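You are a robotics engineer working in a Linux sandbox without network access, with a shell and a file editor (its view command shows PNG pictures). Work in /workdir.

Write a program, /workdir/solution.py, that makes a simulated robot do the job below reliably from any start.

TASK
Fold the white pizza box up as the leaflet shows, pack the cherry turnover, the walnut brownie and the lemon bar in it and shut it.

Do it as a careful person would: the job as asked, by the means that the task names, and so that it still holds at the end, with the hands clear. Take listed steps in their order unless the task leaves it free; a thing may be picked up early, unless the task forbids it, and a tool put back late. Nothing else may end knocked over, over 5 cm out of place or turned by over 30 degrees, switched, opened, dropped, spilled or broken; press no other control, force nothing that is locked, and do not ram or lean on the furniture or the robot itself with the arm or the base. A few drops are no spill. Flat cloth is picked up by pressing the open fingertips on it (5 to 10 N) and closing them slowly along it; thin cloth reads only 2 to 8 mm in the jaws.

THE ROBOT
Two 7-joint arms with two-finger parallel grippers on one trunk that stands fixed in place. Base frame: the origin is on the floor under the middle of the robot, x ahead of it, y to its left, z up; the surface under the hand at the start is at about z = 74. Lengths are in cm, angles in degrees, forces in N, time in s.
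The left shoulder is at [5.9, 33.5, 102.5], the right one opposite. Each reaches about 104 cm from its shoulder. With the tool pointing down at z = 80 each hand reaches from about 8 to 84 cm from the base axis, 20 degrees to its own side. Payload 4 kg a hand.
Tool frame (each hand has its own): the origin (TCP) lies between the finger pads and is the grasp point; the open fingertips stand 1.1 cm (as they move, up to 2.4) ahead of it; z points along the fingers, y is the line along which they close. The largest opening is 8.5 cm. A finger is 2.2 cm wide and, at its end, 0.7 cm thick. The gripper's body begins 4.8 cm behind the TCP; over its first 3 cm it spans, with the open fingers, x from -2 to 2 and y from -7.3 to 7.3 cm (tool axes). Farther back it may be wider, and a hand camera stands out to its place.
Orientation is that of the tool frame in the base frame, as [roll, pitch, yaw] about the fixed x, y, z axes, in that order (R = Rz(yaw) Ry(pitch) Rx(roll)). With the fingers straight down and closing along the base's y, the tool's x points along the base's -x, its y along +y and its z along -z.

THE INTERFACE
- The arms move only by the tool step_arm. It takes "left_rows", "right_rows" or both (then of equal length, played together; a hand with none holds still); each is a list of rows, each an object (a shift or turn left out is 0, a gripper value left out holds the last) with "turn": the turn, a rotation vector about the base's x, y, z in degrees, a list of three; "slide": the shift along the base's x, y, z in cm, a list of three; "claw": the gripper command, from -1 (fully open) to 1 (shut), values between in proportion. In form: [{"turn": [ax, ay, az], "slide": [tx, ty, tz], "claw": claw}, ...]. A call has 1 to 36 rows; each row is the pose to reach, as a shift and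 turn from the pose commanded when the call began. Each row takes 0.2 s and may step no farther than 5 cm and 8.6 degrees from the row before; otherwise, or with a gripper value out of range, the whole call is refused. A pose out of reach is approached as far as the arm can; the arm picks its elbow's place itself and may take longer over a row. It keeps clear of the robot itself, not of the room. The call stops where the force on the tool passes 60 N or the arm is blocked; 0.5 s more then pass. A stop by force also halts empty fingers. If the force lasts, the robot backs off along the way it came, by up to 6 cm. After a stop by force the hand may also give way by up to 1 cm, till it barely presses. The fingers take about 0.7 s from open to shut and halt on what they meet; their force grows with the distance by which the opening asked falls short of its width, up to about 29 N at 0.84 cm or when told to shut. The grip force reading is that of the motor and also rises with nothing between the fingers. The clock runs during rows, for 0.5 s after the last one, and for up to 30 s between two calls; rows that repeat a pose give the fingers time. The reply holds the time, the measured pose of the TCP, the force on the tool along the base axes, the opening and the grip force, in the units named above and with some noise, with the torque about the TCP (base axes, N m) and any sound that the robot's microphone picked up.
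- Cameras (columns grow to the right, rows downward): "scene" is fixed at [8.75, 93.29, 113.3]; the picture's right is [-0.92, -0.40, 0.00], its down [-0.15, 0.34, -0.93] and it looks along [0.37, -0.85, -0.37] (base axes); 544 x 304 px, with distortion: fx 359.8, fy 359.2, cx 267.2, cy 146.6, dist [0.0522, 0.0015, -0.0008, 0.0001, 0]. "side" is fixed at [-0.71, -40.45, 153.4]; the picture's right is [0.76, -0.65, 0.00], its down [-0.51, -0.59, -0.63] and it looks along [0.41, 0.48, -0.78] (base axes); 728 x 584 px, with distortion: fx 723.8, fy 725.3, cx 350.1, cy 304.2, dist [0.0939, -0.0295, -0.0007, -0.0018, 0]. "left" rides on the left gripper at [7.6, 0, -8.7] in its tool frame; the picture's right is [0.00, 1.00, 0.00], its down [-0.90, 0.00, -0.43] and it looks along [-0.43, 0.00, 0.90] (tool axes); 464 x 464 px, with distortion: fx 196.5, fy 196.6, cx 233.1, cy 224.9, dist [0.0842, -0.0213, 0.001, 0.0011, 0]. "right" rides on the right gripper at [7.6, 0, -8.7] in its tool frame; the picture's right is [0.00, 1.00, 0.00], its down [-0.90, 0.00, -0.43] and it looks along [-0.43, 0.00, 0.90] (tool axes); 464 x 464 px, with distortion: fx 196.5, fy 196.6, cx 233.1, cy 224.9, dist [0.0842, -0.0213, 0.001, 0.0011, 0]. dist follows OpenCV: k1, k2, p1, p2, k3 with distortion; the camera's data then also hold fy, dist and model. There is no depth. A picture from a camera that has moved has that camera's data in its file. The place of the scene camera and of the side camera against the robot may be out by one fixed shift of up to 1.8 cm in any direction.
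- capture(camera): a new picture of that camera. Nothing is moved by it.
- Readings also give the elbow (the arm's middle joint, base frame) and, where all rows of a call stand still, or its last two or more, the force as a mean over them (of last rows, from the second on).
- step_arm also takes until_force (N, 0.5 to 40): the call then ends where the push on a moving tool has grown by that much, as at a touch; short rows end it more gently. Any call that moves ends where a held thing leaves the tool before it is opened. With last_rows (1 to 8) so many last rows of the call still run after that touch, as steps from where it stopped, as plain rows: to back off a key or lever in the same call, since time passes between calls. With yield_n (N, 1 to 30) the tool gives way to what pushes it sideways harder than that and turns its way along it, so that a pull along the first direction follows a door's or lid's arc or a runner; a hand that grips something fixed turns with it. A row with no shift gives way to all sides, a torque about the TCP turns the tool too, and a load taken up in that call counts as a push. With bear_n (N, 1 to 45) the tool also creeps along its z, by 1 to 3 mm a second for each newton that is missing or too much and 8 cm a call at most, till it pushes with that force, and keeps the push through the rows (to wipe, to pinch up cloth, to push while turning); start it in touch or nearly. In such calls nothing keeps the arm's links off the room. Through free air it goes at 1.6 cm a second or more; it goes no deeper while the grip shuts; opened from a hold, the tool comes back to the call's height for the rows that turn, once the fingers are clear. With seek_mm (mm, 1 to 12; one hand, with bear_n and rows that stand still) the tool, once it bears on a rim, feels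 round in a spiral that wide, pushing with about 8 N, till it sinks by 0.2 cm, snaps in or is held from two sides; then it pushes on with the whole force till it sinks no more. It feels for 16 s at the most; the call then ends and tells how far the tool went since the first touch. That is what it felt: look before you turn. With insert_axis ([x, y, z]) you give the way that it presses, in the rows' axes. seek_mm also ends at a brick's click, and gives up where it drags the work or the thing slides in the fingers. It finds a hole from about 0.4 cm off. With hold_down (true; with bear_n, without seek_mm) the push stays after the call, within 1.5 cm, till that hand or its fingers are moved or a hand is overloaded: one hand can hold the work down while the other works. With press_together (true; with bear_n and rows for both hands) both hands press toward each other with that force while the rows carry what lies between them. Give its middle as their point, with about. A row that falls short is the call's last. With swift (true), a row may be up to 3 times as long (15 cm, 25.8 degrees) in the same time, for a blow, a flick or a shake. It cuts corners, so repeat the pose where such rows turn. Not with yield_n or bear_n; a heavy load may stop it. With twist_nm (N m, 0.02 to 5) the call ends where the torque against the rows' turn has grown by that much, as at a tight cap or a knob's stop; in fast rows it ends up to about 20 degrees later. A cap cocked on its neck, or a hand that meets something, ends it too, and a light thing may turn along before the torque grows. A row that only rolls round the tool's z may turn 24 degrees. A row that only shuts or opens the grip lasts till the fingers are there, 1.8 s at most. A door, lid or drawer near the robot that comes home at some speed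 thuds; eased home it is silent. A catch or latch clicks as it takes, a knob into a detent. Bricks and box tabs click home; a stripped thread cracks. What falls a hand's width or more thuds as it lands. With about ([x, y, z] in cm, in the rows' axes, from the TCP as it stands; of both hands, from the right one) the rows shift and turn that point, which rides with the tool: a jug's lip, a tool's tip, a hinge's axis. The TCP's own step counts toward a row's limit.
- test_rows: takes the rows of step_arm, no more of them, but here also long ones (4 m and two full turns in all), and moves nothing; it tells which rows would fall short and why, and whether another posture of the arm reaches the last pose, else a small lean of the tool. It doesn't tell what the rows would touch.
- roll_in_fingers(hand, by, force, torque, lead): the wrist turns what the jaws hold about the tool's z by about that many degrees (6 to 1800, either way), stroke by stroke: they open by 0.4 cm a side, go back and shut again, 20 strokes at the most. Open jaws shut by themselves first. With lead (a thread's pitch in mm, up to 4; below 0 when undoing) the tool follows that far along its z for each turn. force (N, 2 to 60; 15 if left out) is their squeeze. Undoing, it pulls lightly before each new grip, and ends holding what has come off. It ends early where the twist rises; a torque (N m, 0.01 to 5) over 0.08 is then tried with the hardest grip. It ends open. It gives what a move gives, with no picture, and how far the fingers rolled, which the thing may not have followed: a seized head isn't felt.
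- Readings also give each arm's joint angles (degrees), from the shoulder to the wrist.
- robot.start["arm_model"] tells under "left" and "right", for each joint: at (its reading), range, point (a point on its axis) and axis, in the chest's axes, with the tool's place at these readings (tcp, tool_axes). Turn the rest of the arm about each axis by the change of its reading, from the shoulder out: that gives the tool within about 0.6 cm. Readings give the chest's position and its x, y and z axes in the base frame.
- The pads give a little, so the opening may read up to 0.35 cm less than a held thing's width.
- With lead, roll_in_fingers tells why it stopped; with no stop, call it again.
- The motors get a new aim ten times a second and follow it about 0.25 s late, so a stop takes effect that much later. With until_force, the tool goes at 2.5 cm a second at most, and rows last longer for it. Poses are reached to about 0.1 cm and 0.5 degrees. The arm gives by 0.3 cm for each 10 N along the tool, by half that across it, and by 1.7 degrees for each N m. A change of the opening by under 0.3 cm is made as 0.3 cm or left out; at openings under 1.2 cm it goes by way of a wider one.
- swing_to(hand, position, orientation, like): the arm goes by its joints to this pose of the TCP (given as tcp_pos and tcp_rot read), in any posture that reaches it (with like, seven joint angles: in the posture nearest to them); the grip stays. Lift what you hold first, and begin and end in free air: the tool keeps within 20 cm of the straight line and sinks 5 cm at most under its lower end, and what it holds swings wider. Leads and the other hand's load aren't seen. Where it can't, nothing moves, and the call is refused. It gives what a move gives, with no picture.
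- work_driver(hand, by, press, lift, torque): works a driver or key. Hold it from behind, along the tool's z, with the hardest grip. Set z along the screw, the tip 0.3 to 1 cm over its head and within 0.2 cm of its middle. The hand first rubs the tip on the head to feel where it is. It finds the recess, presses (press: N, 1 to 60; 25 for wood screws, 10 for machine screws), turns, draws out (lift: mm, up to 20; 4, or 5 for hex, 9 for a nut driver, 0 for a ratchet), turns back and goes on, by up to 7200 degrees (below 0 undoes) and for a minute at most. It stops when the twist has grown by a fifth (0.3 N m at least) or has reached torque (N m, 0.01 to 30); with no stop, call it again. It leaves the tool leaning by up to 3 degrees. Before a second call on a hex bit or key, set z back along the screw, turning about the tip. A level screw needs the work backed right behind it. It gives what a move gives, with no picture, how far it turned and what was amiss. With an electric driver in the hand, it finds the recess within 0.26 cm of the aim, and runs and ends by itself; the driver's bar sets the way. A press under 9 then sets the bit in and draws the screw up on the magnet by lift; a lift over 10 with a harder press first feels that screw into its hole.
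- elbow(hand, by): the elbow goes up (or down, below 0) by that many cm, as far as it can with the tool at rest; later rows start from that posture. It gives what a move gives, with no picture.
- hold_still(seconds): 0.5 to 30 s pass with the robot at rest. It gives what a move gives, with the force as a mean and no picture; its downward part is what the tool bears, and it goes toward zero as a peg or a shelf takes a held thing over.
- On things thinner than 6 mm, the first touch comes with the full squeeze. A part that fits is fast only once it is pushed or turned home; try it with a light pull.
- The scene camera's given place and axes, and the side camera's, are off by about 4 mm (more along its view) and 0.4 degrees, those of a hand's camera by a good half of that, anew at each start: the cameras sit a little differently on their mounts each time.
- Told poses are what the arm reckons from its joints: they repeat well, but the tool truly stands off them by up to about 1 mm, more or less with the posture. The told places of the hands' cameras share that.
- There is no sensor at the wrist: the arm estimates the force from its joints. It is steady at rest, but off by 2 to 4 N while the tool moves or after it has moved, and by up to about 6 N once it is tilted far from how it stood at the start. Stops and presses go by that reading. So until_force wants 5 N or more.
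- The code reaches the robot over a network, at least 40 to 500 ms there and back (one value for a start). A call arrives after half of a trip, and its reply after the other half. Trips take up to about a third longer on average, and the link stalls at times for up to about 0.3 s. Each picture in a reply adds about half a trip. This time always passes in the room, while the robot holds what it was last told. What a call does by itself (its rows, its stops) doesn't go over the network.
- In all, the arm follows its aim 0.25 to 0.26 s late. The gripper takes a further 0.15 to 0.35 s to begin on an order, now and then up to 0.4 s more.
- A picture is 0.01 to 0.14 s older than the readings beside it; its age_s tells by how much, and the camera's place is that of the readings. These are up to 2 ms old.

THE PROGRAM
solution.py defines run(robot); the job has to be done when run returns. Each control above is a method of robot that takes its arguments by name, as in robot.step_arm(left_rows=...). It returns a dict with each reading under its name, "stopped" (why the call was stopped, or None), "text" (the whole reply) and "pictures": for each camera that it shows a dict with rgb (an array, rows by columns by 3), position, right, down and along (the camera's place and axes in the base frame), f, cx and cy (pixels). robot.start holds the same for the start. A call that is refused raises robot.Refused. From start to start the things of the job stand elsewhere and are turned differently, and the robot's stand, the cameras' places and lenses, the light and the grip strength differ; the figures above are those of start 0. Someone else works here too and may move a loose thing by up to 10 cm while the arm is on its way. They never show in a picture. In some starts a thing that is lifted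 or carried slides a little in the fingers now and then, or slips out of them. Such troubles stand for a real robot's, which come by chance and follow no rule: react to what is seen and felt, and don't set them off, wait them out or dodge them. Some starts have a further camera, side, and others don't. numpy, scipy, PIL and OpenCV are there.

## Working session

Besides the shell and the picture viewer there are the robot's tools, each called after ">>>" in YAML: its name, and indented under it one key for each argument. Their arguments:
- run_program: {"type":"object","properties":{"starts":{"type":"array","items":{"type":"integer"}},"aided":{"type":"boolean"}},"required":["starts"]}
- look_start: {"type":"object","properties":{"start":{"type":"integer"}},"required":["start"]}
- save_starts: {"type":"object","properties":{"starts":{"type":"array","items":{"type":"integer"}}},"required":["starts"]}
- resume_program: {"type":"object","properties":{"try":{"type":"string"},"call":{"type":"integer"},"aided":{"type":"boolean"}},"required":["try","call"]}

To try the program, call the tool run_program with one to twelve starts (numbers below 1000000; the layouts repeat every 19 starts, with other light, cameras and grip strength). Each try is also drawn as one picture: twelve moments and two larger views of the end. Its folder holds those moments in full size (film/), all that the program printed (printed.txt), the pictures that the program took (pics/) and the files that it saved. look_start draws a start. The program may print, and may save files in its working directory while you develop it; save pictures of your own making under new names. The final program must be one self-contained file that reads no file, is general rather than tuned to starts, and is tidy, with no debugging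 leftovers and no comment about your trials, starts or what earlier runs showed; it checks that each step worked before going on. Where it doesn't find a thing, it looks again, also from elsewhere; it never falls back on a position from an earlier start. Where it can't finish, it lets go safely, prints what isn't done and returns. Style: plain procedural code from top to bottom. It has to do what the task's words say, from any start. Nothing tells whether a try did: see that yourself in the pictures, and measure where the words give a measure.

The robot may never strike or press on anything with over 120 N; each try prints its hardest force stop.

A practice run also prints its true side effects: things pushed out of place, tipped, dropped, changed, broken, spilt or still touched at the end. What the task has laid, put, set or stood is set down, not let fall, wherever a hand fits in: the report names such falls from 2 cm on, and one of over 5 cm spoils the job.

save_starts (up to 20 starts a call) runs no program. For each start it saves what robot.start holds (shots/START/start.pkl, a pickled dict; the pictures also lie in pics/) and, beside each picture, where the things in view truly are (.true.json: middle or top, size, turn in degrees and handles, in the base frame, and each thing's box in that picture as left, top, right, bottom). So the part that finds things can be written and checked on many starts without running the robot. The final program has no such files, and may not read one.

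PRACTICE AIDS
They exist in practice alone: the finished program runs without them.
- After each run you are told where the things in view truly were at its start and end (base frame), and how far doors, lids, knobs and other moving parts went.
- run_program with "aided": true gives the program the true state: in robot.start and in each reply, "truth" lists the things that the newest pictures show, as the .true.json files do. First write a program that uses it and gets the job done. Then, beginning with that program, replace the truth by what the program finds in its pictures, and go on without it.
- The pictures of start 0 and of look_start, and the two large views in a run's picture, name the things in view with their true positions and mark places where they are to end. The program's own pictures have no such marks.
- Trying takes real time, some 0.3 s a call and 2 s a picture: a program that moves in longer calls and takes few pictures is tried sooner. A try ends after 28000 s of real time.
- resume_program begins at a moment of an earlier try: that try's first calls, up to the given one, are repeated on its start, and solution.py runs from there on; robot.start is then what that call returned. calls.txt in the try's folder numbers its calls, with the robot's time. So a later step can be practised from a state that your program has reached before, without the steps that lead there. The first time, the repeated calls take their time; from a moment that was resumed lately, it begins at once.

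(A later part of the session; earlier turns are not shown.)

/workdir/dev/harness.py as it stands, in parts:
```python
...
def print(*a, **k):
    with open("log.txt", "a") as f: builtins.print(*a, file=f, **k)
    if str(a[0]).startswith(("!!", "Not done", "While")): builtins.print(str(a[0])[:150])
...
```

```bash
cd /workdir && cat dev/p5_find.py
```

```text
# ---------------------------------------------------------------- finding things

def take(camera):
    """A picture from rest. A hand that looks is in free air, so its aim is where it stands."""
    wait(0.5)
    if camera in OTHER and np.linalg.norm(pushed_back(camera)) > 0.25:
        S[camera] = measured(camera)
    return view_of(S["robot"].capture(camera=camera)["pictures"][camera], camera)


def expect(*options):
    """Believe the first of these settings of the creases, till a view speaks for another one."""
    S["creases"].update(options[0])
    S["options"] = options


def likeliest(view):
    """Note the setting of the creases that the view bears out clearly best."""
    options = ({},) + S["options"]
    evidence = table_map(view, 0.5 * (~view["table"] & ~view["gripper"]) - view["table"])
    evidence[MAP_X < S["edge"] + 1] = 0
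    scores = [np.sum(evidence * cover(view, box_solids(option), S["box"])) for option in options]
    S["creases"].update(options[int(np.argmax(scores)) if max(scores) > scores[0] + 6 else 0])


def box_in(view):
    """The box's place in this view: where it was, or wherever else it clearly fits better. None if in doubt."""
    solids = box_solids()
    bent = [box_solids({name: angle + (9 if angle < 0 else 4)}) for name, angle in S["creases"].items() if angle]
    place, count, share = fit(view, solids, S["box"], bent, 0.5)
    if share < 0.85:
        found = search(view, card_evidence(view), solids, S["box"], S["box"][2] + np.arange(-45, 46, 3), 2.5)[1]
        other = max((fit(view, solids, guess, bent) for guess in (S["box"], found)), key=lambda result: result[1])
        if other[1] > 1.15 * count + 5:
            return other[0] if other[1] >= 70 and other[2] > 0.7 else None
    return place if count >= 25 and share > 0.6 else None


def note_food(view):
    """Keep the map of the clear table up to date, as pastries may have been moved."""
    food = table_map(view, view["brown"] | (view["warmth"] > 0.25)) > 0.3
    food[(grown(cover(view, box_solids(), S["box"]), 1.5) > 0) | (MAP_X < S["edge"] + 2)[:, None]] = False
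    S["clear"] = S["clear"] & (grown(food, 2.0) == 0) | (table_map(view, view["table"]) > 0.9)


def look(hand):
    """Find the box and the likeliest setting of its creases, from where the hand is or else from higher up.
    Returns the view and how far the box had moved."""
    for rise in (0, 8, 8):
        if rise:
            play(hand, rows_along(S[hand], [(S[hand][0] + rise * Z, S[hand][1], None)], 3, 8))
        view = take(hand)
        likeliest(view)
        place = box_in(view)
        if place is not None:
            ends = [[0, -12, 0], [0, 28, 0]]
            moved = np.linalg.norm(placed(ends, place) - placed(ends, S["box"]), axis=1).max()
            S["box"] = place
            likeliest(view)
            note_food(view)
            return view, moved
    raise Failed("the box is not to be seen")


def check_room(hand, edge, out):
    """See that nothing has come to lie before this edge of the blank, where the fingers are to go down."""
    view = take(hand)
    cells = np.stack(np.meshgrid(MAP_X, MAP_Y, [TABLE], indexing="ij"), -1)[:, :, 0]
    cells = (cells - placed(edge, S["box"])) @ rot(Z, S["box"][2])
    off, aside = cells @ out, np.abs(cells @ np.cross(Z, out))
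    things = (table_map(view, ~view["table"] & ~view["gripper"]) > 0.9) & (MAP_X > S["edge"] + 1.5)[:, None]
    things &= (off > 1) & (off < 10) & (aside < 10)
    S["clear"] &= ~things
    if np.sum(things & (off < 3.8) & (aside < 6)) > 1:
        raise Failed("something lies in the way of the fingers")


def hover(hand, point, R, width=0.0, finger=(0, 0, 0), height=10.0):
    """Bring the hand over a point of the box and make sure that the box is still there."""
    for _ in range(3):
        travel(hand, pose(np.r_[point[:2], height], R, width, finger), height)
        if look(hand)[1] < 1.5:
            return
        if S["holder"]:
            raise Failed("the box has slid from under the hand")
    raise Failed("the box does not stay in place")


def look_over(hand, y, R, height=18.0):
    """A view from over the box's middle line, with the other hand parked."""
    point = np.array([0, y, height])
    travel(hand, pose(point, in_reach(hand, point, R), OPEN), height, alone=True)
    return look(hand)


def map_table(views):
    """Note the table's near edge, and where the table is clear (or hidden only by the blank)."""
    table = sum(table_map(view, view["table"]) > 0.9 for view in views) > 0
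    S["edge"] = MAP_X[np.argmax(table.sum(axis=1) > 30)]
    S["clear"] = table | (grown(cover(views[0], box_solids(), S["box"]), 1.0) > 0) | (MAP_X < S["edge"] + 1.5)[:, None]


def first_sight(pictures):
    """Roughly find the blank and the table. Returns how well the blank's outline fits."""
    views = [view_of(picture, camera) for camera, picture in pictures.items()]
    evidence = np.clip(sum(card_evidence(view) * (1 if view["camera"] in OTHER else 0.4) for view in views), -1, 1)
    overhead = {"position": [50, 0, 1000]}
    score, S["box"] = search(overhead, evidence, box_solids(), np.array([50.0, 5.0]), np.arange(-180, 180, 3), 2.5)
    map_table(views)
    return score


def calibrate(views):
    """Fit the flat blank's place together with the way each hand's camera sits on its mount."""
    def settle(values):
        S["box"], S["mount"] = values[:3], {"left": values[3:9], "right": values[9:]}

    def residuals(values):
        settle(values)
        return np.concatenate([misses(m, solids, values[:3]) for m in matches] + [3 * values[3:] / np.tile([0.2] * 3 + [0.25] * 3, 2)])

    solids, values = box_solids(), np.r_[S["box"], np.zeros(12)]
    for reach in (1.6, 0.8, 0.5):
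        settle(values)
        matches = [edges(view, solids, values[:3], reach)[0] for view in views]
        values = least_squares(residuals, values, loss="soft_l1", f_scale=2.0).x
    settle(values)


def survey():
    """Find the blank and the clear part of the table, looking from several sides with each hand."""
    score = first_sight(S["robot"].start["pictures"])
    for hand in OTHER:
        take_posture(hand)
    for hand in OTHER:
        park(hand)
    if score < 0.4:
        first_sight({camera: take(camera) for camera in ("left", "right", "scene")})
    views = []
    for hand, y, yaws in (("left", 10, (0, 90, 180)), ("right", -4, (-180, -90, 0))):
        for yaw, height in zip(yaws, (24, 15, 24)):
            view, moved = look_over(hand, y, tool(yaw - S["box"][2]), height)
            if views and moved > 2.5:
                raise Failed("the blank has moved")
            views.append(view)
        park(hand)
    calibrate(views)
    map_table(views)


def pastry_in(view, name, near=None):
    """The place of a pastry on the table in this view, or None."""
    solids = [PASTRIES[name][0]]
    light, warm = view["light"], view["warmth"] > 0.25
    own = {"cherry turnover": warm & (light > 0.65), "walnut brownie": view["brown"],
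           "lemon bar": ~warm & (light > 0.8) & ~view["table"]}[name]
    own = table_map(view, own, 1.0)
    solid = table_map(view, ~view["table"] & ~view["gripper"], 1.0)
    evidence = solid * (cv2.blur(own, (5, 5)) > 0.2) - table_map(view, view["table"], 1.0)
    evidence[grown(cover(view, box_solids(), S["box"], 1.0), 0.5) > 0] = -0.5
    evidence[MAP_X < S["edge"]] = 0
    near, least = (np.array(view["position"][:2]), 0.35) if near is None else (near, 0.2)
    score, place = search(view, evidence, solids, near, np.arange(0, 360 if name == "cherry turnover" else 180, 10), 1.0, 1.0)
    place = search(view, evidence, solids, place, place[2] + np.arange(-20, 21, 5), 1.0, 1.0)[1]
    place, _, share = fit(view, solids, fit(view, solids, place)[0])
    colour = np.mean(own[cover(view, solids, place, 1.0) > 0])
    return place if score > 0.5 and share > 0.7 and colour > least else None


def find_pastry(name):
    """Look over the table from one place after another. Returns the pastry's place, or None."""
    for x, y in ((48, -16), (38, -24), (60, -10), (58, -30), (40, 0)):
        point = np.array([x, y, 24])
        travel("right", pose(point, in_reach("right", point, tool(0), (0, 0, 0)), OPEN, frame=(0, 0, 0)), alone=True)
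        place = pastry_in(take("right"), name)
        if place is not None:
            return place
    return None


def footprint(name, place, margin):
    """A pastry's outline on the box's floor, with a margin."""
    length, width = np.ptp(PASTRIES[name][0][:, :2], axis=0) + 2 * margin
    return cv2.boxPoints(((place[0], place[1]), (length, width), place[2]))


def food_in_box():
    """The place (in the box frame) and size of the food in the box that is not yet accounted for, or None."""
    for _ in range(3):
        view, moved = look_over("right", -7.5, tool(-90))
        if moved < 1.5:
            break
    steps = np.arange(-8.4, 8.41, 0.1)
    at = pixels(view, placed(np.stack(np.meshgrid(steps, steps, [1.4]), -1)[:, :, 0], S["box"]))
    warmth, light = sample(view["warmth"], at), sample(view["light"], at)
    food = np.uint8((warmth > np.percentile(warmth, 40) + 0.13) | (light < 0.45 * np.median(light)))
    food[sample(view["table"] | view["gripper"], at, 1.0) > 0.1] = 0
    for name, place in S["packed"].items():
        cv2.fillConvexPoly(food, np.int32((footprint(name, place, 0.6) - steps[0]) / 0.1), 0)
    count, patches = cv2.connectedComponents(cv2.dilate(food, np.ones((7, 7))))
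    rows, columns = max((np.nonzero(food * (patches == k)) for k in range(count)), key=lambda cells: len(cells[0]))
    if len(rows) < 100:
        return None
    (x, y), size, yaw = cv2.minAreaRect(np.float32(np.c_[steps[columns], steps[rows]]))
    return (np.array([x, y, yaw + 90 * (size[0] < size[1])]), np.sort(size)[::-1]) if min(size) > 1.2 else None
```

```bash
cd /workdir && cat dev/t13.py; cat dev/util.py; cat dev/p7_pack.py dev/p8_run.py; ls runs/065_start238/ runs/065_start238/pics | head -60
```

```text
import sys,glob,json,re; sys.path.insert(0,'dev')
from util import *
from multiprocessing import Pool
cv2.setNumThreads(1)
src=open('dev/bak/final_065.py').read(); G={}; exec(src,G); S=G['S']; S['mount']={}
def truth(lay):
    T={}
    for f in glob.glob('shots/%d/pics/*.true.json'%lay):
        t=json.load(open(f)); t=t if isinstance(t,list) else t.get('things',t)
        for x in t: T[x['name']]=x
    return T
def one(d):
    st=int(d.split('start')[1]); T=truth(st%19); out=[]
    for f in sorted(glob.glob(d+'/pics/*_right.png'))[1:]:
        p=loadpic(f); v=None
        if abs(p['along'][2])<0.8: continue
        for n,ext in (('walnut brownie',(2.8,1.4)),('lemon bar',(3,1.4)),('cherry turnover',(2,0.7))):
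            t=T[n]; g=np.stack(np.meshgrid(np.linspace(-ext[0],ext[0],20),np.linspace(-ext[1],ext[1],10),[1.7]),-1)[:,:,0]
            at=project(p,G['placed'](g,(*t['centre'][:2],t['yaw'])))
            if at.min()<25 or at[...,0].max()>440 or at[...,1].max()>240: continue
            if v is None: v=G['view_of'](p,'right'); rgb=cv2.GaussianBlur(p['rgb'].astype(np.float32),(0,0),0.7)
            c=np.stack([G['sample'](rgb[...,k],at) for k in range(3)],-1).reshape(-1,3)
            ring=project(p,G['placed'](g*[2.2,2.8,0],(*t['centre'][:2],t['yaw'])))
            if G['sample'](v['table'],at).mean()>0.1 or G['sample'](v['table'],ring).mean()<0.3: continue
            out.append(dict(st=st,f=f,n=n,true=(*t['centre'][:2],t['yaw']),c=np.median(c,0),table=np.median(rgb[v['table']],0),grip=np.median(rgb[385:440,190:270].reshape(-1,3),0),brown=G['sample'](v['brown'],at).mean(),warm=G['sample'](v['warmth']>0.25,at).mean()))
    return out
if __name__=='__main__':
    rows=sum(Pool(4).map(one,sorted(glob.glob('runs/04[3478]_*')+glob.glob('runs/05[23]_*')+glob.glob('runs/065_*'))),[])
    pickle.dump(rows,open('/tmp/cols.pkl','wb'))
    tint=lambda c:(c[1]-c[0])/(c[1]+c[0]+10); warm=lambda c:(c[0]-c[2])/(c[0]+c[2]+10)
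    for n in ('walnut brownie','lemon bar','cherry turnover'):
        R=[r for r in rows if r['n']==n]
        a=np.array([(tint(r['c']),tint(r['c'])-tint(r['table']),r['c'].max()/r['table'][1],warm(r['c']),warm(r['c'])-warm(r['table']),r['brown'],r['warm']) for r in R])
        print(n,len(a),len({r['st'] for r in R}),'tint,rel,light,warm,relwarm,brown share,warm share'); print(np.percentile(a,[0,1,5,50,95,99,100],axis=0).round(2))
    a=np.array([(tint(r['table']),warm(r['table']),tint(r['grip']),tint(r['grip'])-tint(r['table']),r['grip'].max()/r['table'][1]) for r in rows]); print('table tint, warm; grip tint, rel, light'); print(np.percentile(a,[0,1,50,99,100],axis=0).round(2), np.median([r['table'] for r in rows],0))
    for r in [r for r in rows if r['st']==238 and r['n'][0]=='w'][:3]: print(r['c'].round(),r['table'].round(),r['grip'].round(),r['brown'])
import cv2,numpy as np,glob,pickle,json,sys
def montage(files,out,cols=3,scale=1.0,labels=True):
    ims=[]
    for f in files:
        im=cv2.imread(f) if isinstance(f,str) else f
        im=cv2.resize(im,None,fx=scale,fy=scale,interpolation=cv2.INTER_CUBIC if scale>1 else cv2.INTER_AREA)
        if labels and isinstance(f,str): cv2.putText(im,f.split('/')[-1][:-4],(4,16),0,0.55,(0,0,255),2)
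        ims.append(im)
    H=max(i.shape[0] for i in ims);W=max(i.shape[1] for i in ims)
    ims=[cv2.copyMakeBorder(i,0,H-i.shape[0],0,W-i.shape[1],0) for i in ims]
    while len(ims)%cols: ims.append(ims[0]*0)
    cv2.imwrite(out,np.vstack([np.hstack(ims[i:i+cols]) for i in range(0,len(ims),cols)]))
def project(pic,P):
    P=np.asarray(P,float); d=P-np.asarray(pic['position'])
    z=d@np.asarray(pic['along']); x=d@np.asarray(pic['right'])/z; y=d@np.asarray(pic['down'])/z
    k1,k2,p1,p2,k3=pic['dist']; r2=x*x+y*y; g=1+k1*r2+k2*r2*r2+k3*r2**3
    u=x*g+2*p1*x*y+p2*(r2+2*x*x); v=y*g+p1*(r2+2*y*y)+2*p2*x*y
    uv=np.stack([pic['f']*u+pic['cx'],pic['fy']*v+pic['cy']],-1)
    uv[(z<=0)|(r2>2.6)]=-1e4
    return uv
def ortho(pic,c,yaw,xr,yr,res,z):
    a=np.radians(yaw); xs=np.arange(xr[0],xr[1],res); ys=np.arange(yr[0],yr[1],res)
    X,Y=np.meshgrid(xs,ys,indexing='ij')
    P=np.stack([c[0]+X*np.cos(a)-Y*np.sin(a),c[1]+X*np.sin(a)+Y*np.cos(a),X*0+z],-1)
    uv=project(pic,P).astype(np.float32)
    return cv2.remap(pic['rgb'][...,::-1].copy(),uv[...,0],uv[...,1],cv2.INTER_CUBIC)
def loadpic(png):
    p=json.load(open(png[:-4]+'.json')); p['rgb']=cv2.imread(png)[...,::-1].copy(); return p
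# ---------------------------------------------------------------- packing

def grasp_at(place, near_yaw):
    """The frame in which the right hand takes a pastry: its place, with the yaw that is the nearer of the two."""
    yaw = near_yaw + (place[2] - near_yaw + 90) % 180 - 90
    return np.r_[place[:2], yaw - 180 * (yaw > 35)]


def around_pastry(name, frame, height):
    """The row that has the right hand's fingers on either side of a pastry, their lowest point at this height."""
    width = PASTRIES[name][1]
    R = in_reach("right", np.zeros(3), tool(0), frame, 72)
    tips = height + FACE * abs(R[2, 0]) + (width / 2 + 0.7) * abs(R[2, 1])
    return pose([0, 0, tips], R, width, frame=frame)[:2] + (width + 1.5,)


def sight_pastry(name):
    """Find a pastry on the table and come down over it, looking again on the way. Returns its grasp frame."""
    place, height = find_pastry(name), 7
    for _ in range(8):
        if place is None:
            raise Failed("the %s is not to be seen" % name)
        frame = grasp_at(place, -65 if height == 7 else frame[2])
        if height == 7:
            travel("right", around_pastry(name, frame, height), alone=True)
        else:
            lower("right", around_pastry(name, frame, height))
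        seen = pastry_in(take("right"), name, place)
        place = find_pastry(name) if seen is None else seen
        still = seen is not None and np.linalg.norm(place[:2] - frame[:2]) < 1.5
        if still and height == 3:
            return grasp_at(place, frame[2])
        height = 3 if still else 7
    raise Failed("the %s does not stay in place" % name)


def close_gently(name):
    """Close the fingers step by step only till they touch, so that they leave no dent.
    A small change of the opening is not made exactly, so a step that is cut short begins anew from a wider one."""
    for width in np.arange(PASTRIES[name][1], 1.5, -0.3):
        S["load"] = False
        for _ in range(3):
            set_opening("right", width + 0.5)
            if not play("right", [S["right"] + (width,)] * 6):
                break
        S["load"] = True
        if carrying():
            return
    raise Failed("the %s is not between the fingers" % name)


def move_pastry(name, frame, floor):
    """Take the pastry under the hand across its width, carry it low (but over the wall) and set it down in its place."""
    _, width, (x, y, yaw) = PASTRIES[name]
    p, axes, wide = around_pastry(name, frame, floor + 0.2)
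    go("right", [(p + 2.6 * Z, axes, wide), (p, axes, wide)], step=0.4, until_force=6)
    close_gently(name)

    spot = np.r_[placed([x, y, 0], S["box"])[:2], S["box"][2] + yaw]
    spots = [grasp_at(spot, frame[2]), grasp_at(spot, frame[2]) - [0, 0, 180]]
    turns = [option[2] - frame[2] for option in spots]
    goals = [placed([0, 0, 2 * CARD - floor], spot) + rot(Z, turn) @ (p - placed([0, 0, 0], frame)) for turn in turns]
    k = int(wrist_distance("right", goals[0] - 31 * rot(Z, turns[0]) @ axes[:, 2]) > 72)
    q, turn = goals[k], turns[k]
    way = []
    for part in np.linspace(0, 1, 25):
        point = p + part * (q - p)
        gap = np.linalg.norm(np.maximum(np.abs(point[:2] - S["box"][:2]) - 9.8, 0))
        way.append((point + np.interp(gap, [6, 10], [7.4, 2.8]) * Z, rot(Z, part * turn) @ axes, None))
    go("right", way[:1], step=0.5)
    go("right", way[1:])
    if not carrying():
        raise Failed("the %s has slipped out of the fingers" % name)
    go("right", [(q + Z, way[-1][1], None)], step=0.6)
    go("right", [(q + 0.05 * Z, way[-1][1], None)], step=0.2)
    S["load"] = False
    set_opening("right", width + 1.2)
    go("right", [(q + 9 * Z, way[-1][1], None)], step=1.0)


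def to_be_moved(name, place, size):
    """Whether a pastry in the box lies off its place, whole in sight and with room for the fingers."""
    solid, _, spot = PASTRIES[name]
    off = np.linalg.norm(place[:2] - spot[:2]) > 1.2 or abs((place[2] - spot[2] + 90) % 180 - 90) > 20
    whole = np.all(np.abs(size - np.ptp(solid[:, :2], axis=0)) < 1.2)
    across = rot(Z, place[2])[:2, 1]
    crowded = any(cv2.pointPolygonTest(footprint(other, at, 1.2), tuple(place[:2] + way * across), False) >= 0
                  for other, at in S["packed"].items() for way in (-3.4, 3.4))
    return off and whole and not crowded and np.all(np.abs(place[:2]) + 5.4 * np.abs(across) < 9)


def pack(name):
    """Bring a pastry into the box, or put it straight if it has come to lie there, and see that it is in."""
    park("left")
    inside = food_in_box()
    if inside is not None and to_be_moved(name, *inside):
        x, y, yaw = inside[0]
        frame = grasp_at(np.r_[placed([x, y, 0], S["box"])[:2], S["box"][2] + yaw], -65)
        travel("right", around_pastry(name, frame, 7), alone=True)
        move_pastry(name, frame, 2 * CARD)
    elif inside is None or find_pastry(name) is not None:
        place_box(BOX_AREAS + [(-14, 14, -15, 0)], [("right", (3.4, 3.4))])
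        move_pastry(name, sight_pastry(name), 0)
    inside = food_in_box()
    if inside is None or to_be_moved(name, *inside):
        raise Failed("the %s is not in its place in the box" % name)
    S["packed"][name] = inside[0]


# ---------------------------------------------------------------- shutting

LID_STATES = [dict(back=back, lid=lid) for back, lid in ((90, 91), (90, 80), (85, 58), (46, 43), (38, 22), (34, 0), (0, 0))]


def on_lid(angle, along):
    """A point on the outside of the lid, which leans by angle from upright over the standing back wall."""
    return [0, 9.67, 4.95] + rot(X, angle) @ [0, CARD, along]


def pushing(point):
    """The row that has the narrow faces of the left hand's open fingers at this point, from behind the box."""
    return pose(point, tool(270), OPEN, inner_face(tool(270), Y))


def look_at_lid():
    park("left", 26)
    expect({}, *LID_STATES)
    look_over("right", -8, tool(0, 22, -90), 25)
    expect({})


def hold_front_wall():
    R, wall = tool(0, 45, 180), np.array([-5.6, -9.3, 3.6])
    hover("right", wall, R, 3.0, height=12)
    travel("right", pose(wall - 4 * R[:, 2], R, 3.0), 0)
    lower("right", pose(wall, R, 3.0))
    go("right", [pose(wall, R, 0.6)] * 4)


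def stand_back_wall():
    """Swing lid and back wall up by the far wing; the crease then keeps them off the table."""
    R = tool(90, 40, 90)

    def by_wing(angle, width=0.0, away=0.0):
        point = on_panel("back", np.array([8.62, 21.5, 1.74]) - away * R[:, 2], {"back": angle})
        return pose(point, rot(X, angle) @ R, width)

    hover("left", (8.6, 28), R, 3.0, height=12)
    go("left", [by_wing(0, 3.0, 5)])
    lower("left", by_wing(0, 3.0))
    go("left", [by_wing(0)] * 4)
    if not 0.12 < opening("left") < 0.7:
        raise Failed("the far wing is not between the fingers")
    go("left", [by_wing(angle) for angle in range(2, 89, 2)])
    wait(15)
    go("left", [by_wing(angle) for angle in range(85, 45, -3)])
    go("left", [by_wing(46, 3.0)] * 4 + [by_wing(46, 3.0, 8)])
    travel("left", pushing([0, 34.5, 24]), 26)
    expect(dict(back=34), dict(back=0))
    likeliest(take("left"))
    if not S["creases"]["back"]:
        raise Failed("the lid has fallen back on the table")


def push_lid_over():
    """The left hand pushes the back wall upright and the lid over, till the wings are in and the flap is near the wall."""
    travel("left", pushing([0, 34.5, 24]), 26)
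    lower("left", pushing([0, 34.5, 9.5]))
    go("left", [behind_panel(np.array([0, 9.67, 0]), Y, 23.27, angle, tool(270), 2.5) for angle in range(30, 90, 3)], step=1.5)
    go("left", [pushing(on_lid(angle, 15.8)) for angle in range(3, 49, 3)])
    set_opening("right", 2.5)
    p, axes = S["right"]
    go("right", [(p - 4 * axes[:, 2], axes, None)])
    park("right")
    go("left", [pushing(on_lid(angle, np.interp(angle, [60, 72], [15.8, 7]))) for angle in np.arange(51, 72.1, 1.5)], step=1.0)
    wait(5)
    expect(dict(back=88, lid=73))


def tuck_flap():
    """The right hand takes the lid over, one finger on it and one before the flap. With the left hand as a stop
    behind the box, it bends the flap in behind the front wall and presses the lid home."""
    def corner(angle, width, tilt, away=0.0, shift=0.0):
        R = tool(0, tilt, -90)
        return pose(on_lid(angle, 15.3) + shift * Y - away * R[:, 2], R, width, width / 2 * Y)

    travel("right", corner(72, 8, 19, 5), 18)
    look("right")
    lower("right", corner(73, 8, 20))
    go("left", [pushing(on_lid(72, 7) + 1.5 * Z), pushing([0, 11.5, 8.5])], step=1.0)
    lower("left", pushing([0, 11.5, 3]))
    go("left", [pushing([0, 9.7, 3])], step=0.3)
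    go("right", [corner(73, width, 20) for width in np.linspace(8, 3.5, 10)] + [corner(73, 3.5, 20)] * 2)
    shift = 0.0
    for _ in range(3):
        span = fingertip("left", inner_face(tool(270), Y))[1] - fingertip("right", -opening("right") / 2 * Y)[1]
        if span < 17.9:
            break
        shift += min(span - 17.75, 0.6)
        go("right", [corner(73, 3.5, 20, shift=shift)], step=0.2)
    go("right", [corner(angle, 3.5, angle - 53, shift=shift) for angle in range(74, 82)], until_force=15)
    go("right", [corner(81, 3.5 + 4.5 * part, 28 * (1 - part), shift=shift * (1 - part)) for part in np.linspace(0, 1, 10)])
    go("right", [corner(90, 8, 0)], step=0.3, until_force=15)
    go("right", [corner(93, 8, 0)], step=0.3)
    wait(10)
    go("right", [corner(90, 8, 0, 2)], step=0.3)
    go("left", [pushing([0, 12, 3]), pushing([0, 14, 14])], step=1.5)
    expect(LID_STATES[0])


def shut_lid():
    """Go on from wherever the lid stands, and see that it stays down once it is let go."""
    look_at_lid()
    if S["creases"]["back"] < 70:
        place_box(BOX_AREAS + [(0, 16, 0, 33)], [("right", (0, -9))])
        hold_front_wall()
    else:
        park("right", 26)
    if S["creases"]["back"] < 20:
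        stand_back_wall()
    if S["creases"]["lid"] < 85:
        push_lid_over()
        tuck_flap()
    wait(10)
    look_at_lid()
    if S["creases"]["lid"] < 85:
        raise Failed("the lid does not stay down")


# ---------------------------------------------------------------- the job

def let_go():
    """Set down what is carried, take both hands off the box and bring them back to their own sides."""
    if carrying():
        p, R = S["right"]
        play("right", rows_along((p, R), [(p - (fingertip("right")[2] - 0.5) * Z, R, None)], 0.4, 8)[:36], until_force=6)
    S["load"] = False
    if S["holder"]:
        release()
    for hand in OTHER:
        set_opening(hand, min(opening(hand) + 2, OPEN))
        p, R = S[hand]
        play(hand, rows_along((p, R), [(p - 5 * R[:, 2], R, None)], 1.0, 8))
    for hand in OTHER:
        try:
            park(hand, 26)
        except Failed:
            take_posture(hand)


STEPS = [
    ("finding the blank", survey),
    ("folding the near side", fold_near_side),
    ("folding the far side", fold_far_side),
    ("folding the back ears", fold_back_ears),
    ("folding the front ears", fold_front_ears),
    ("raising the front wall", raise_front),
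    ("locking the front wall", lock_front),
    ("folding the far wing", fold_far_wing),
    ("folding the near wing", fold_near_wing),
    ("folding the flap", fold_flap),
    ("packing the cherry turnover", lambda: pack("cherry turnover")),
    ("packing the walnut brownie", lambda: pack("walnut brownie")),
    ("packing the lemon bar", lambda: pack("lemon bar")),
    ("shutting the lid", shut_lid),
]


def succeeds(robot, title, step):
    try:
        step()
    except (Failed, robot.Refused, ValueError, cv2.error) as trouble:
        print("While %s: %s." % (title, trouble))
        return False
    return True


def run(robot):
    S.update(robot=robot, reply=robot.start, mount={}, creases=dict.fromkeys(PANELS, 0), packed={}, holder=None,
             load=False, clicks=0, edge=0, clear=np.zeros((len(MAP_X), len(MAP_Y)), bool))
    for hand in OTHER:
        S[hand] = measured(hand)
    for k, (title, step) in enumerate(STEPS):
        expect({})
        for _ in range(6):
            if succeeds(robot, title, step):
                break
            succeeds(robot, "letting go", let_go)
        else:
            print("Not done: " + ", ".join(title for title, _ in STEPS[k:]) + ".")
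            return
    print("The box is folded, packed and shut.")
runs/065_start238/:
calls.txt
film
film.png
pics
printed.txt
solution.py

runs/065_start238/pics:
000_left.json
000_left.png
000_right.json
000_right.png
000_scene.json
000_scene.png
000_side.json
000_side.png
009_left.json
009_left.png
013_left.json
013_left.png
017_left.json
017_left.png
022_right.json
022_right.png
026_right.json
026_right.png
030_right.json
030_right.png
035_right.json
035_right.png
047_left.json
047_left.png
051_left.json
051_left.png
068_left.json
068_left.png
076_right.json
076_right.png
084_right.json
084_right.png
089_right.json
089_right.png
100_left.json
100_left.png
103_left.json
103_left.png
120_left.json
120_left.png
127_right.json
127_right.png
137_left.json
137_left.png
153_left.json
153_left.png
158_left.json
158_left.png
168_right.json
168_right.png
183_right.json
```

View /workdir/runs/065_start239/film.png

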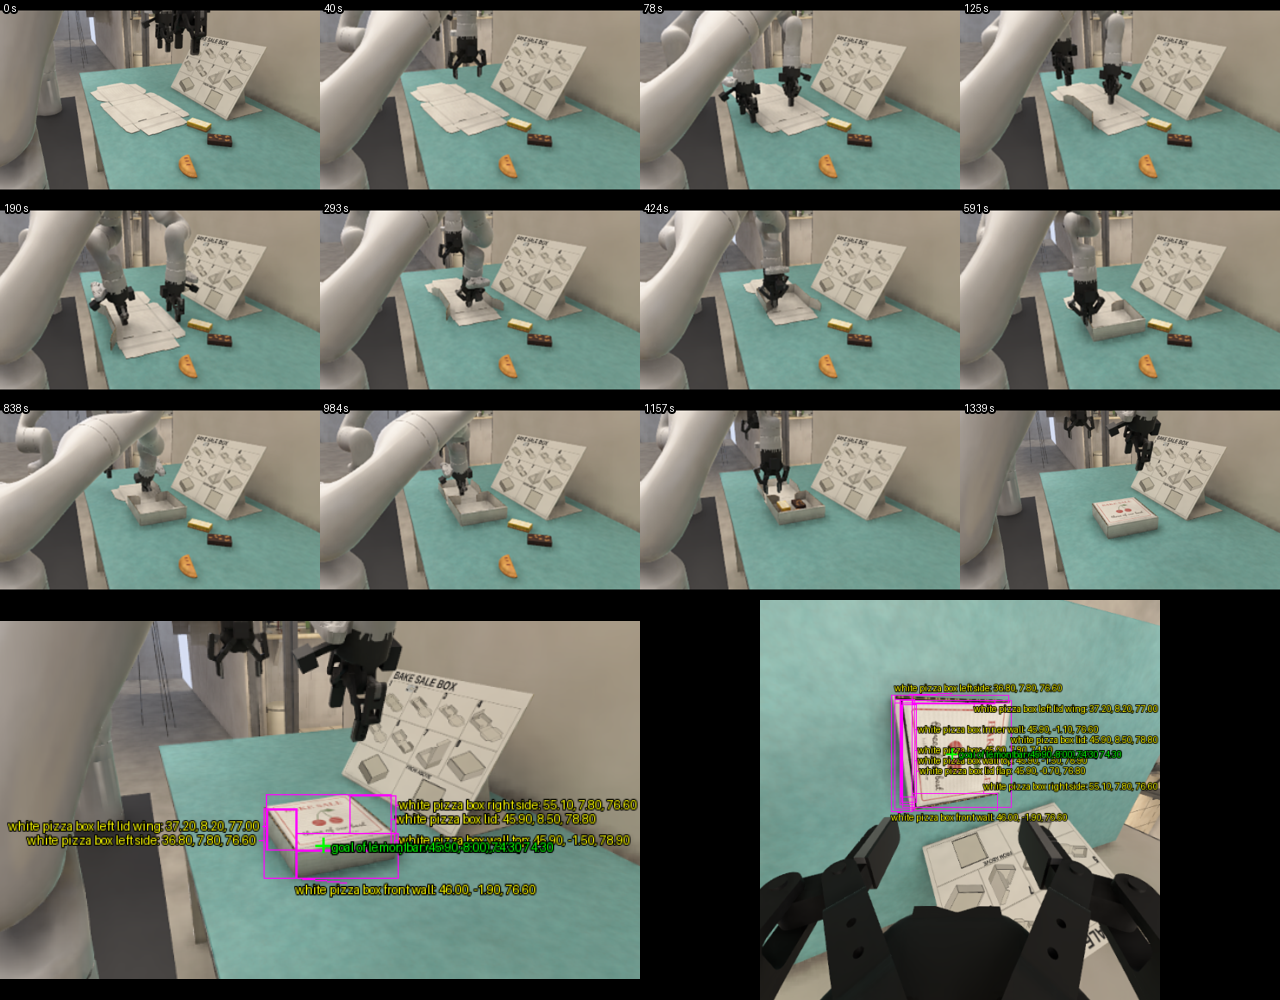

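```bash
cd /workdir && sed -i "s/g\*\[2.2,2.8,0\]/g*[6.4\/ext[0],4.0\/ext[1],0]/" dev/t13.py && time OMP_NUM_THREADS=1 python3 dev/t13.py; cat dev/p1_head.py; grep -n "warmth\|\"brown\"\|\"gripper\"" dev/p*.py
```

```text
walnut brownie 253 50 tint,rel,light,warm,relwarm,brown share,warm share
[[-0.22 -0.31  0.43  0.12  0.3   0.23  0.2 ]
 [-0.18 -0.3   0.46  0.13  0.3   0.27  0.22]
 [-0.18 -0.3   0.48  0.14  0.31  0.38  0.29]
 [-0.14 -0.28  0.54  0.23  0.33  0.76  0.48]
 [-0.08 -0.26  0.61  0.3   0.37  0.84  0.92]
 [-0.07 -0.26  0.62  0.32  0.38  0.85  1.  ]
 [-0.07 -0.25  0.67  0.35  0.39  0.87  1.  ]]
lemon bar 199 41 tint,rel,light,warm,relwarm,brown share,warm share
[[-0.08 -0.19  1.09  0.    0.1   0.    0.  ]
 [-0.06 -0.19  1.21  0.    0.11  0.    0.  ]
 [-0.05 -0.18  1.22  0.01  0.13  0.    0.  ]
 [-0.01 -0.16  1.37  0.09  0.2   0.    0.  ]
 [ 0.02 -0.12  1.53  0.15  0.24  0.    0.07]
 [ 0.03 -0.07  1.61  0.18  0.25  0.    0.12]
 [ 0.03 -0.07  1.61  0.2   0.25  0.    0.16]]
cherry turnover 164 64 tint,rel,light,warm,relwarm,brown share,warm share
[[-0.21 -0.33  0.97  0.31  0.35  0.    0.92]
 [-0.21 -0.33  1.01  0.34  0.44  0.    0.96]
 [-0.19 -0.32  1.12  0.36  0.46  0.    0.98]
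 [-0.16 -0.29  1.25  0.42  0.52  0.    1.  ]
 [-0.12 -0.25  1.37  0.48  0.57  0.1   1.  ]
 [-0.1  -0.21  1.46  0.5   0.58  0.12  1.  ]
 [-0.06 -0.16  1.48  0.51  0.58  0.15  1.  ]]
table tint, warm; grip tint, rel, light
[[ 0.07 -0.2  -0.1  -0.2   0.09]
 [ 0.07 -0.19 -0.05 -0.18  0.1 ]
 [ 0.14 -0.11  0.02 -0.12  0.16]
 [ 0.2  -0.01  0.11 -0.07  0.21]
 [ 0.21 -0.    0.13 -0.06  0.22]] [128.58475 173.40967 161.95667]
[88. 76. 67.] [118. 181. 175.] [24. 32. 28.] 0.25374022
[84. 72. 64.] [111. 173. 167.] [23. 31. 28.] 0.2253418
[87. 75. 66.] [114. 175. 169.] [24. 30. 27.] 0.24340332
"""Fold the pizza box, pack the three pastries in it and shut it.

Lengths are in cm, angles in degrees. Most places are given in the box frame: its origin is on the
table under the middle of the box's floor, y runs from the front wall to the lid, z is up, and +x is
the side farther from the robot.
"""
import cv2
import numpy as np
from scipy.optimize import least_squares
from scipy.spatial.transform import Rotation

X, Y, Z = np.eye(3)
TABLE = 74.0
CARD = 0.14          # half the card's thickness
CELL = 0.5           # cell of the table maps
MAP_X, MAP_Y = np.arange(5, 100, CELL), np.arange(-60, 85, CELL)
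S = {}               # what the program knows: the robot, its aims, the box's pose and creases


class Failed(Exception):
    pass


def unit(v):
    return np.asarray(v, float) / np.linalg.norm(v)


def rot(axis, angle):
    return Rotation.from_rotvec(unit(axis) * np.radians(angle)).as_matrix()


def turn_between(R0, R1):
    return np.degrees(Rotation.from_matrix(R1 @ R0.T).as_rotvec())


def turned(by, R):
    return Rotation.from_rotvec(np.radians(by)).as_matrix() @ R


def placed(points, place):
    """Points of a thing's own frame in the base frame, for a place (x, y, yaw) on the table."""
    return np.asarray(points, float) @ rot(Z, place[2]).T + [place[0], place[1], TABLE]


dev/p3_see.py:13:    warmth = (red - blue) / (red + blue + 10)
dev/p3_see.py:16:    return dict(picture, camera=camera, green=(green - red) / table_light, light=light, warmth=warmth, table=table,
dev/p3_see.py:124:    green, table, hidden = sample(view["green"], rays), sample(view["table"], rays), sample(view["gripper"], rays, 1.0)
dev/p5_find.py:20:    evidence = table_map(view, 0.5 * (~view["table"] & ~view["gripper"]) - view["table"])
dev/p5_find.py:41:    food = table_map(view, view["brown"] | (view["warmth"] > 0.25)) > 0.3
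dev/p5_find.py:71:    things = (table_map(view, ~view["table"] & ~view["gripper"]) > 0.9) & (MAP_X > S["edge"] + 1.5)[:, None]
dev/p5_find.py:154:    light, warm = view["light"], view["warmth"] > 0.25
dev/p5_find.py:155:    own = {"cherry turnover": warm & (light > 0.65), "walnut brownie": view["brown"],
dev/p5_find.py:158:    solid = table_map(view, ~view["table"] & ~view["gripper"], 1.0)
dev/p5_find.py:195:    warmth, light = sample(view["warmth"], at), sample(view["light"], at)
dev/p5_find.py:196:    food = np.uint8((warmth > np.percentile(warmth, 40) + 0.13) | (light < 0.45 * np.median(light)))
dev/p5_find.py:197:    food[sample(view["table"] | view["gripper"], at, 1.0) > 0.1] = 0
real	0m22.236s
user	0m40.345s
sys	0m0.862s
```

```bash
cd /workdir && cat > dev/t14.py <<'EOF'
import sys,glob,json,re; sys.path.insert(0,'dev')
from util import *
from multiprocessing import Pool
cv2.setNumThreads(1)
def one(d):
    st=int(d.split('start')[1]); out=[]
    for f in sorted(glob.glob(d+'/pics/*.png')):
        cam=f[:-4].split('_')[-1]
        rgb=cv2.GaussianBlur(cv2.imread(f)[...,::-1].astype(np.float32),(0,0),0.7)[::2,::2]
        r,g,b=rgb.transpose(2,0,1); tint=(g-r)/(g+r+10); warm=(r-b)/(r+b+10)
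        old=(tint>0.07)&(g>60)
        top=np.percentile(tint[g>60],95); new=(tint>top-0.08)&(g>60)
        out.append((st,cam,f,np.median(tint[old]) if old.any() else np.nan,top,np.median(tint[new]),new.mean(),np.median(warm[new]),np.median(g[new]),np.median(g[old]) if old.any() else np.nan))
    return out
if __name__=='__main__':
    rows=sum(Pool(4).map(one,sorted(glob.glob('runs/04[78]_*')+glob.glob('runs/05[23]_*')+glob.glob('runs/06[45]_*'))),[])
    pickle.dump(rows,open('/tmp/tints.pkl','wb'))
    for cam in ('left','right','scene','side'):
        a=np.array([r[3:] for r in rows if r[1]==cam]); 
        print(cam,len(a),'old,top,new,share,warm,gnew,gold | new-old'); print(np.nanpercentile(np.c_[a,a[:,2]-a[:,0]],[0,1,5,50,95,99,100],axis=0).round(3))
    spread=[]
    for st in sorted({r[0] for r in rows}):
        for cam in ('left','right'):
            a=np.array([r[3:] for r in rows if r[1]==cam and r[0]==st])
            if len(a)>5: spread.append((st,cam,a[0,2].round(3),np.percentile(a[:,2],[0,50,100]).round(3),np.percentile(a[:,4],[0,50,100]).round(2)))
    spread.sort(key=lambda s:s[3][1])
    for s in spread[:6]+spread[-6:]: print(s)
EOF
time OMP_NUM_THREADS=1 python3 dev/t14.py
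```

```text
left 1274 old,top,new,share,warm,gnew,gold | new-old
[[ 9.60000e-02  1.13000e-01  9.50000e-02  5.40000e-02 -2.19000e-01
   1.17240e+02  1.17246e+02 -9.00000e-03]
 [ 1.01000e-01  1.17000e-01  9.90000e-02  1.27000e-01 -2.03000e-01
   1.29867e+02  1.29852e+02 -1.00000e-03]
 [ 1.11000e-01  1.26000e-01  1.10000e-01  1.83000e-01 -1.71000e-01
   1.38881e+02  1.38855e+02 -0.00000e+00]
 [ 1.41000e-01  1.58000e-01  1.41000e-01  3.14000e-01 -1.05000e-01
   1.64908e+02  1.64917e+02  0.00000e+00]
 [ 1.76000e-01  1.90000e-01  1.77000e-01  6.16000e-01 -5.10000e-02
   2.03744e+02  2.03681e+02  1.00000e-03]
 [ 1.85000e-01  2.00000e-01  1.86000e-01  6.46000e-01 -2.70000e-02
   2.25467e+02  2.25575e+02  1.00000e-03]
 [ 2.00000e-01  2.13000e-01  2.00000e-01  6.58000e-01 -1.60000e-02
   2.42965e+02  2.43062e+02  3.00000e-03]]
right 2387 old,top,new,share,warm,gnew,gold | new-old
[[ 8.50000e-02  5.20000e-02 -1.50000e-02  4.50000e-02 -2.10000e-01
   9.37310e+01  1.12467e+02 -1.74000e-01]
 [ 8.90000e-02  1.05000e-01  8.30000e-02  1.04000e-01 -1.94000e-01
   1.34091e+02  1.34178e+02 -1.00000e-02]
 [ 1.01000e-01  1.26000e-01  1.00000e-01  1.43000e-01 -1.79000e-01
   1.42159e+02  1.42169e+02 -1.00000e-03]
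 [ 1.40000e-01  1.62000e-01  1.40000e-01  3.64000e-01 -1.07000e-01
   1.70113e+02  1.69850e+02  0.00000e+00]
 [ 1.77000e-01  1.99000e-01  1.78000e-01  6.27000e-01 -5.00000e-02
   2.08036e+02  2.07858e+02  1.00000e-03]
 [ 1.98000e-01  2.25000e-01  2.01000e-01  6.80000e-01 -1.20000e-02
   2.23913e+02  2.21830e+02  3.00000e-03]
 [ 2.14000e-01  2.28000e-01  2.15000e-01  7.03000e-01  5.80000e-02
   2.45893e+02  2.46061e+02  1.20000e-02]]
scene 58 old,top,new,share,warm,gnew,gold | new-old
[[ 1.27000e-01  1.33000e-01  1.26000e-01  1.83000e-01 -1.93000e-01
   1.42817e+02  1.42714e+02 -0.00000e+00]
 [ 1.27000e-01  1.33000e-01  1.27000e-01  1.83000e-01 -1.90000e-01
   1.44321e+02  1.44168e+02 -0.00000e+00]
 [ 1.30000e-01  1.36000e-01  1.30000e-01  1.86000e-01 -1.76000e-01
   1.47637e+02  1.47617e+02 -0.00000e+00]
 [ 1.53000e-01  1.61000e-01  1.53000e-01  2.31000e-01 -1.19000e-01
   1.67603e+02  1.67348e+02  0.00000e+00]
 [ 1.83000e-01  1.93000e-01  1.84000e-01  2.96000e-01 -8.50000e-02
   1.96548e+02  1.96512e+02  0.00000e+00]
 [ 1.86000e-01  1.94000e-01  1.86000e-01  3.00000e-01 -7.40000e-02
   2.09359e+02  2.09217e+02  0.00000e+00]
 [ 1.86000e-01  1.95000e-01  1.86000e-01  3.00000e-01 -6.60000e-02
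   2.17050e+02  2.16552e+02  0.00000e+00]]
side 90 old,top,new,share,warm,gnew,gold | new-old
[[ 1.05000e-01  1.23000e-01  1.05000e-01  1.23000e-01 -2.04000e-01
   1.13324e+02  1.13240e+02 -0.00000e+00]
 [ 1.05000e-01  1.23000e-01  1.05000e-01  1.48000e-01 -2.04000e-01
   1.35937e+02  1.35902e+02 -0.00000e+00]
 [ 1.13000e-01  1.30000e-01  1.13000e-01  1.73000e-01 -1.98000e-01
   1.41408e+02  1.41373e+02 -0.00000e+00]
 [ 1.56000e-01  1.66000e-01  1.56000e-01  2.82000e-01 -1.16000e-01
   1.62367e+02  1.62308e+02  0.00000e+00]
 [ 1.89000e-01  1.97000e-01  1.89000e-01  3.79000e-01 -5.60000e-02
   1.88091e+02  1.88088e+02  0.00000e+00]
 [ 1.91000e-01  1.99000e-01  1.92000e-01  4.07000e-01 -5.30000e-02
   1.95564e+02  1.95282e+02  0.00000e+00]
 [ 1.91000e-01  1.99000e-01  1.92000e-01  4.07000e-01 -5.30000e-02
   2.01615e+02  2.01659e+02  0.00000e+00]]
(205, 'right', np.float64(0.075), array([0.067, 0.085, 0.099]), array([-0.03, -0.02, -0.01]))
(215, 'right', np.float64(0.092), array([0.082, 0.099, 0.117]), array([-0.04, -0.02, -0.01]))
(223, 'left', np.float64(0.106), array([0.096, 0.106, 0.116]), array([-0.03, -0.03, -0.02]))
(201, 'right', np.float64(0.098), array([0.091, 0.108, 0.129]), array([-0.09, -0.07, -0.05]))
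(245, 'left', np.float64(0.118), array([0.099, 0.11 , 0.118]), array([-0.07, -0.07, -0.05]))
(207, 'left', np.float64(0.117), array([0.095, 0.113, 0.122]), array([-0.08, -0.07, -0.05]))
(238, 'left', np.float64(0.172), array([0.162, 0.17 , 0.18 ]), array([-0.15, -0.14, -0.13]))
(225, 'right', np.float64(0.16), array([0.153, 0.171, 0.198]), array([-0.21, -0.18, -0.17]))
(216, 'right', np.float64(0.162), array([0.15 , 0.172, 0.192]), array([-0.18, -0.16, -0.14]))
(210, 'right', np.float64(0.164), array([0.158, 0.175, 0.197]), array([-0.21, -0.18, -0.17]))
(246, 'left', np.float64(0.177), array([0.173, 0.182, 0.2  ]), array([-0.22, -0.2 , -0.19]))
(238, 'right', np.float64(0.187), array([0.179, 0.196, 0.215]), array([-0.19, -0.18, -0.16]))
real	0m23.590s
user	0m40.508s
sys	0m1.653s
```

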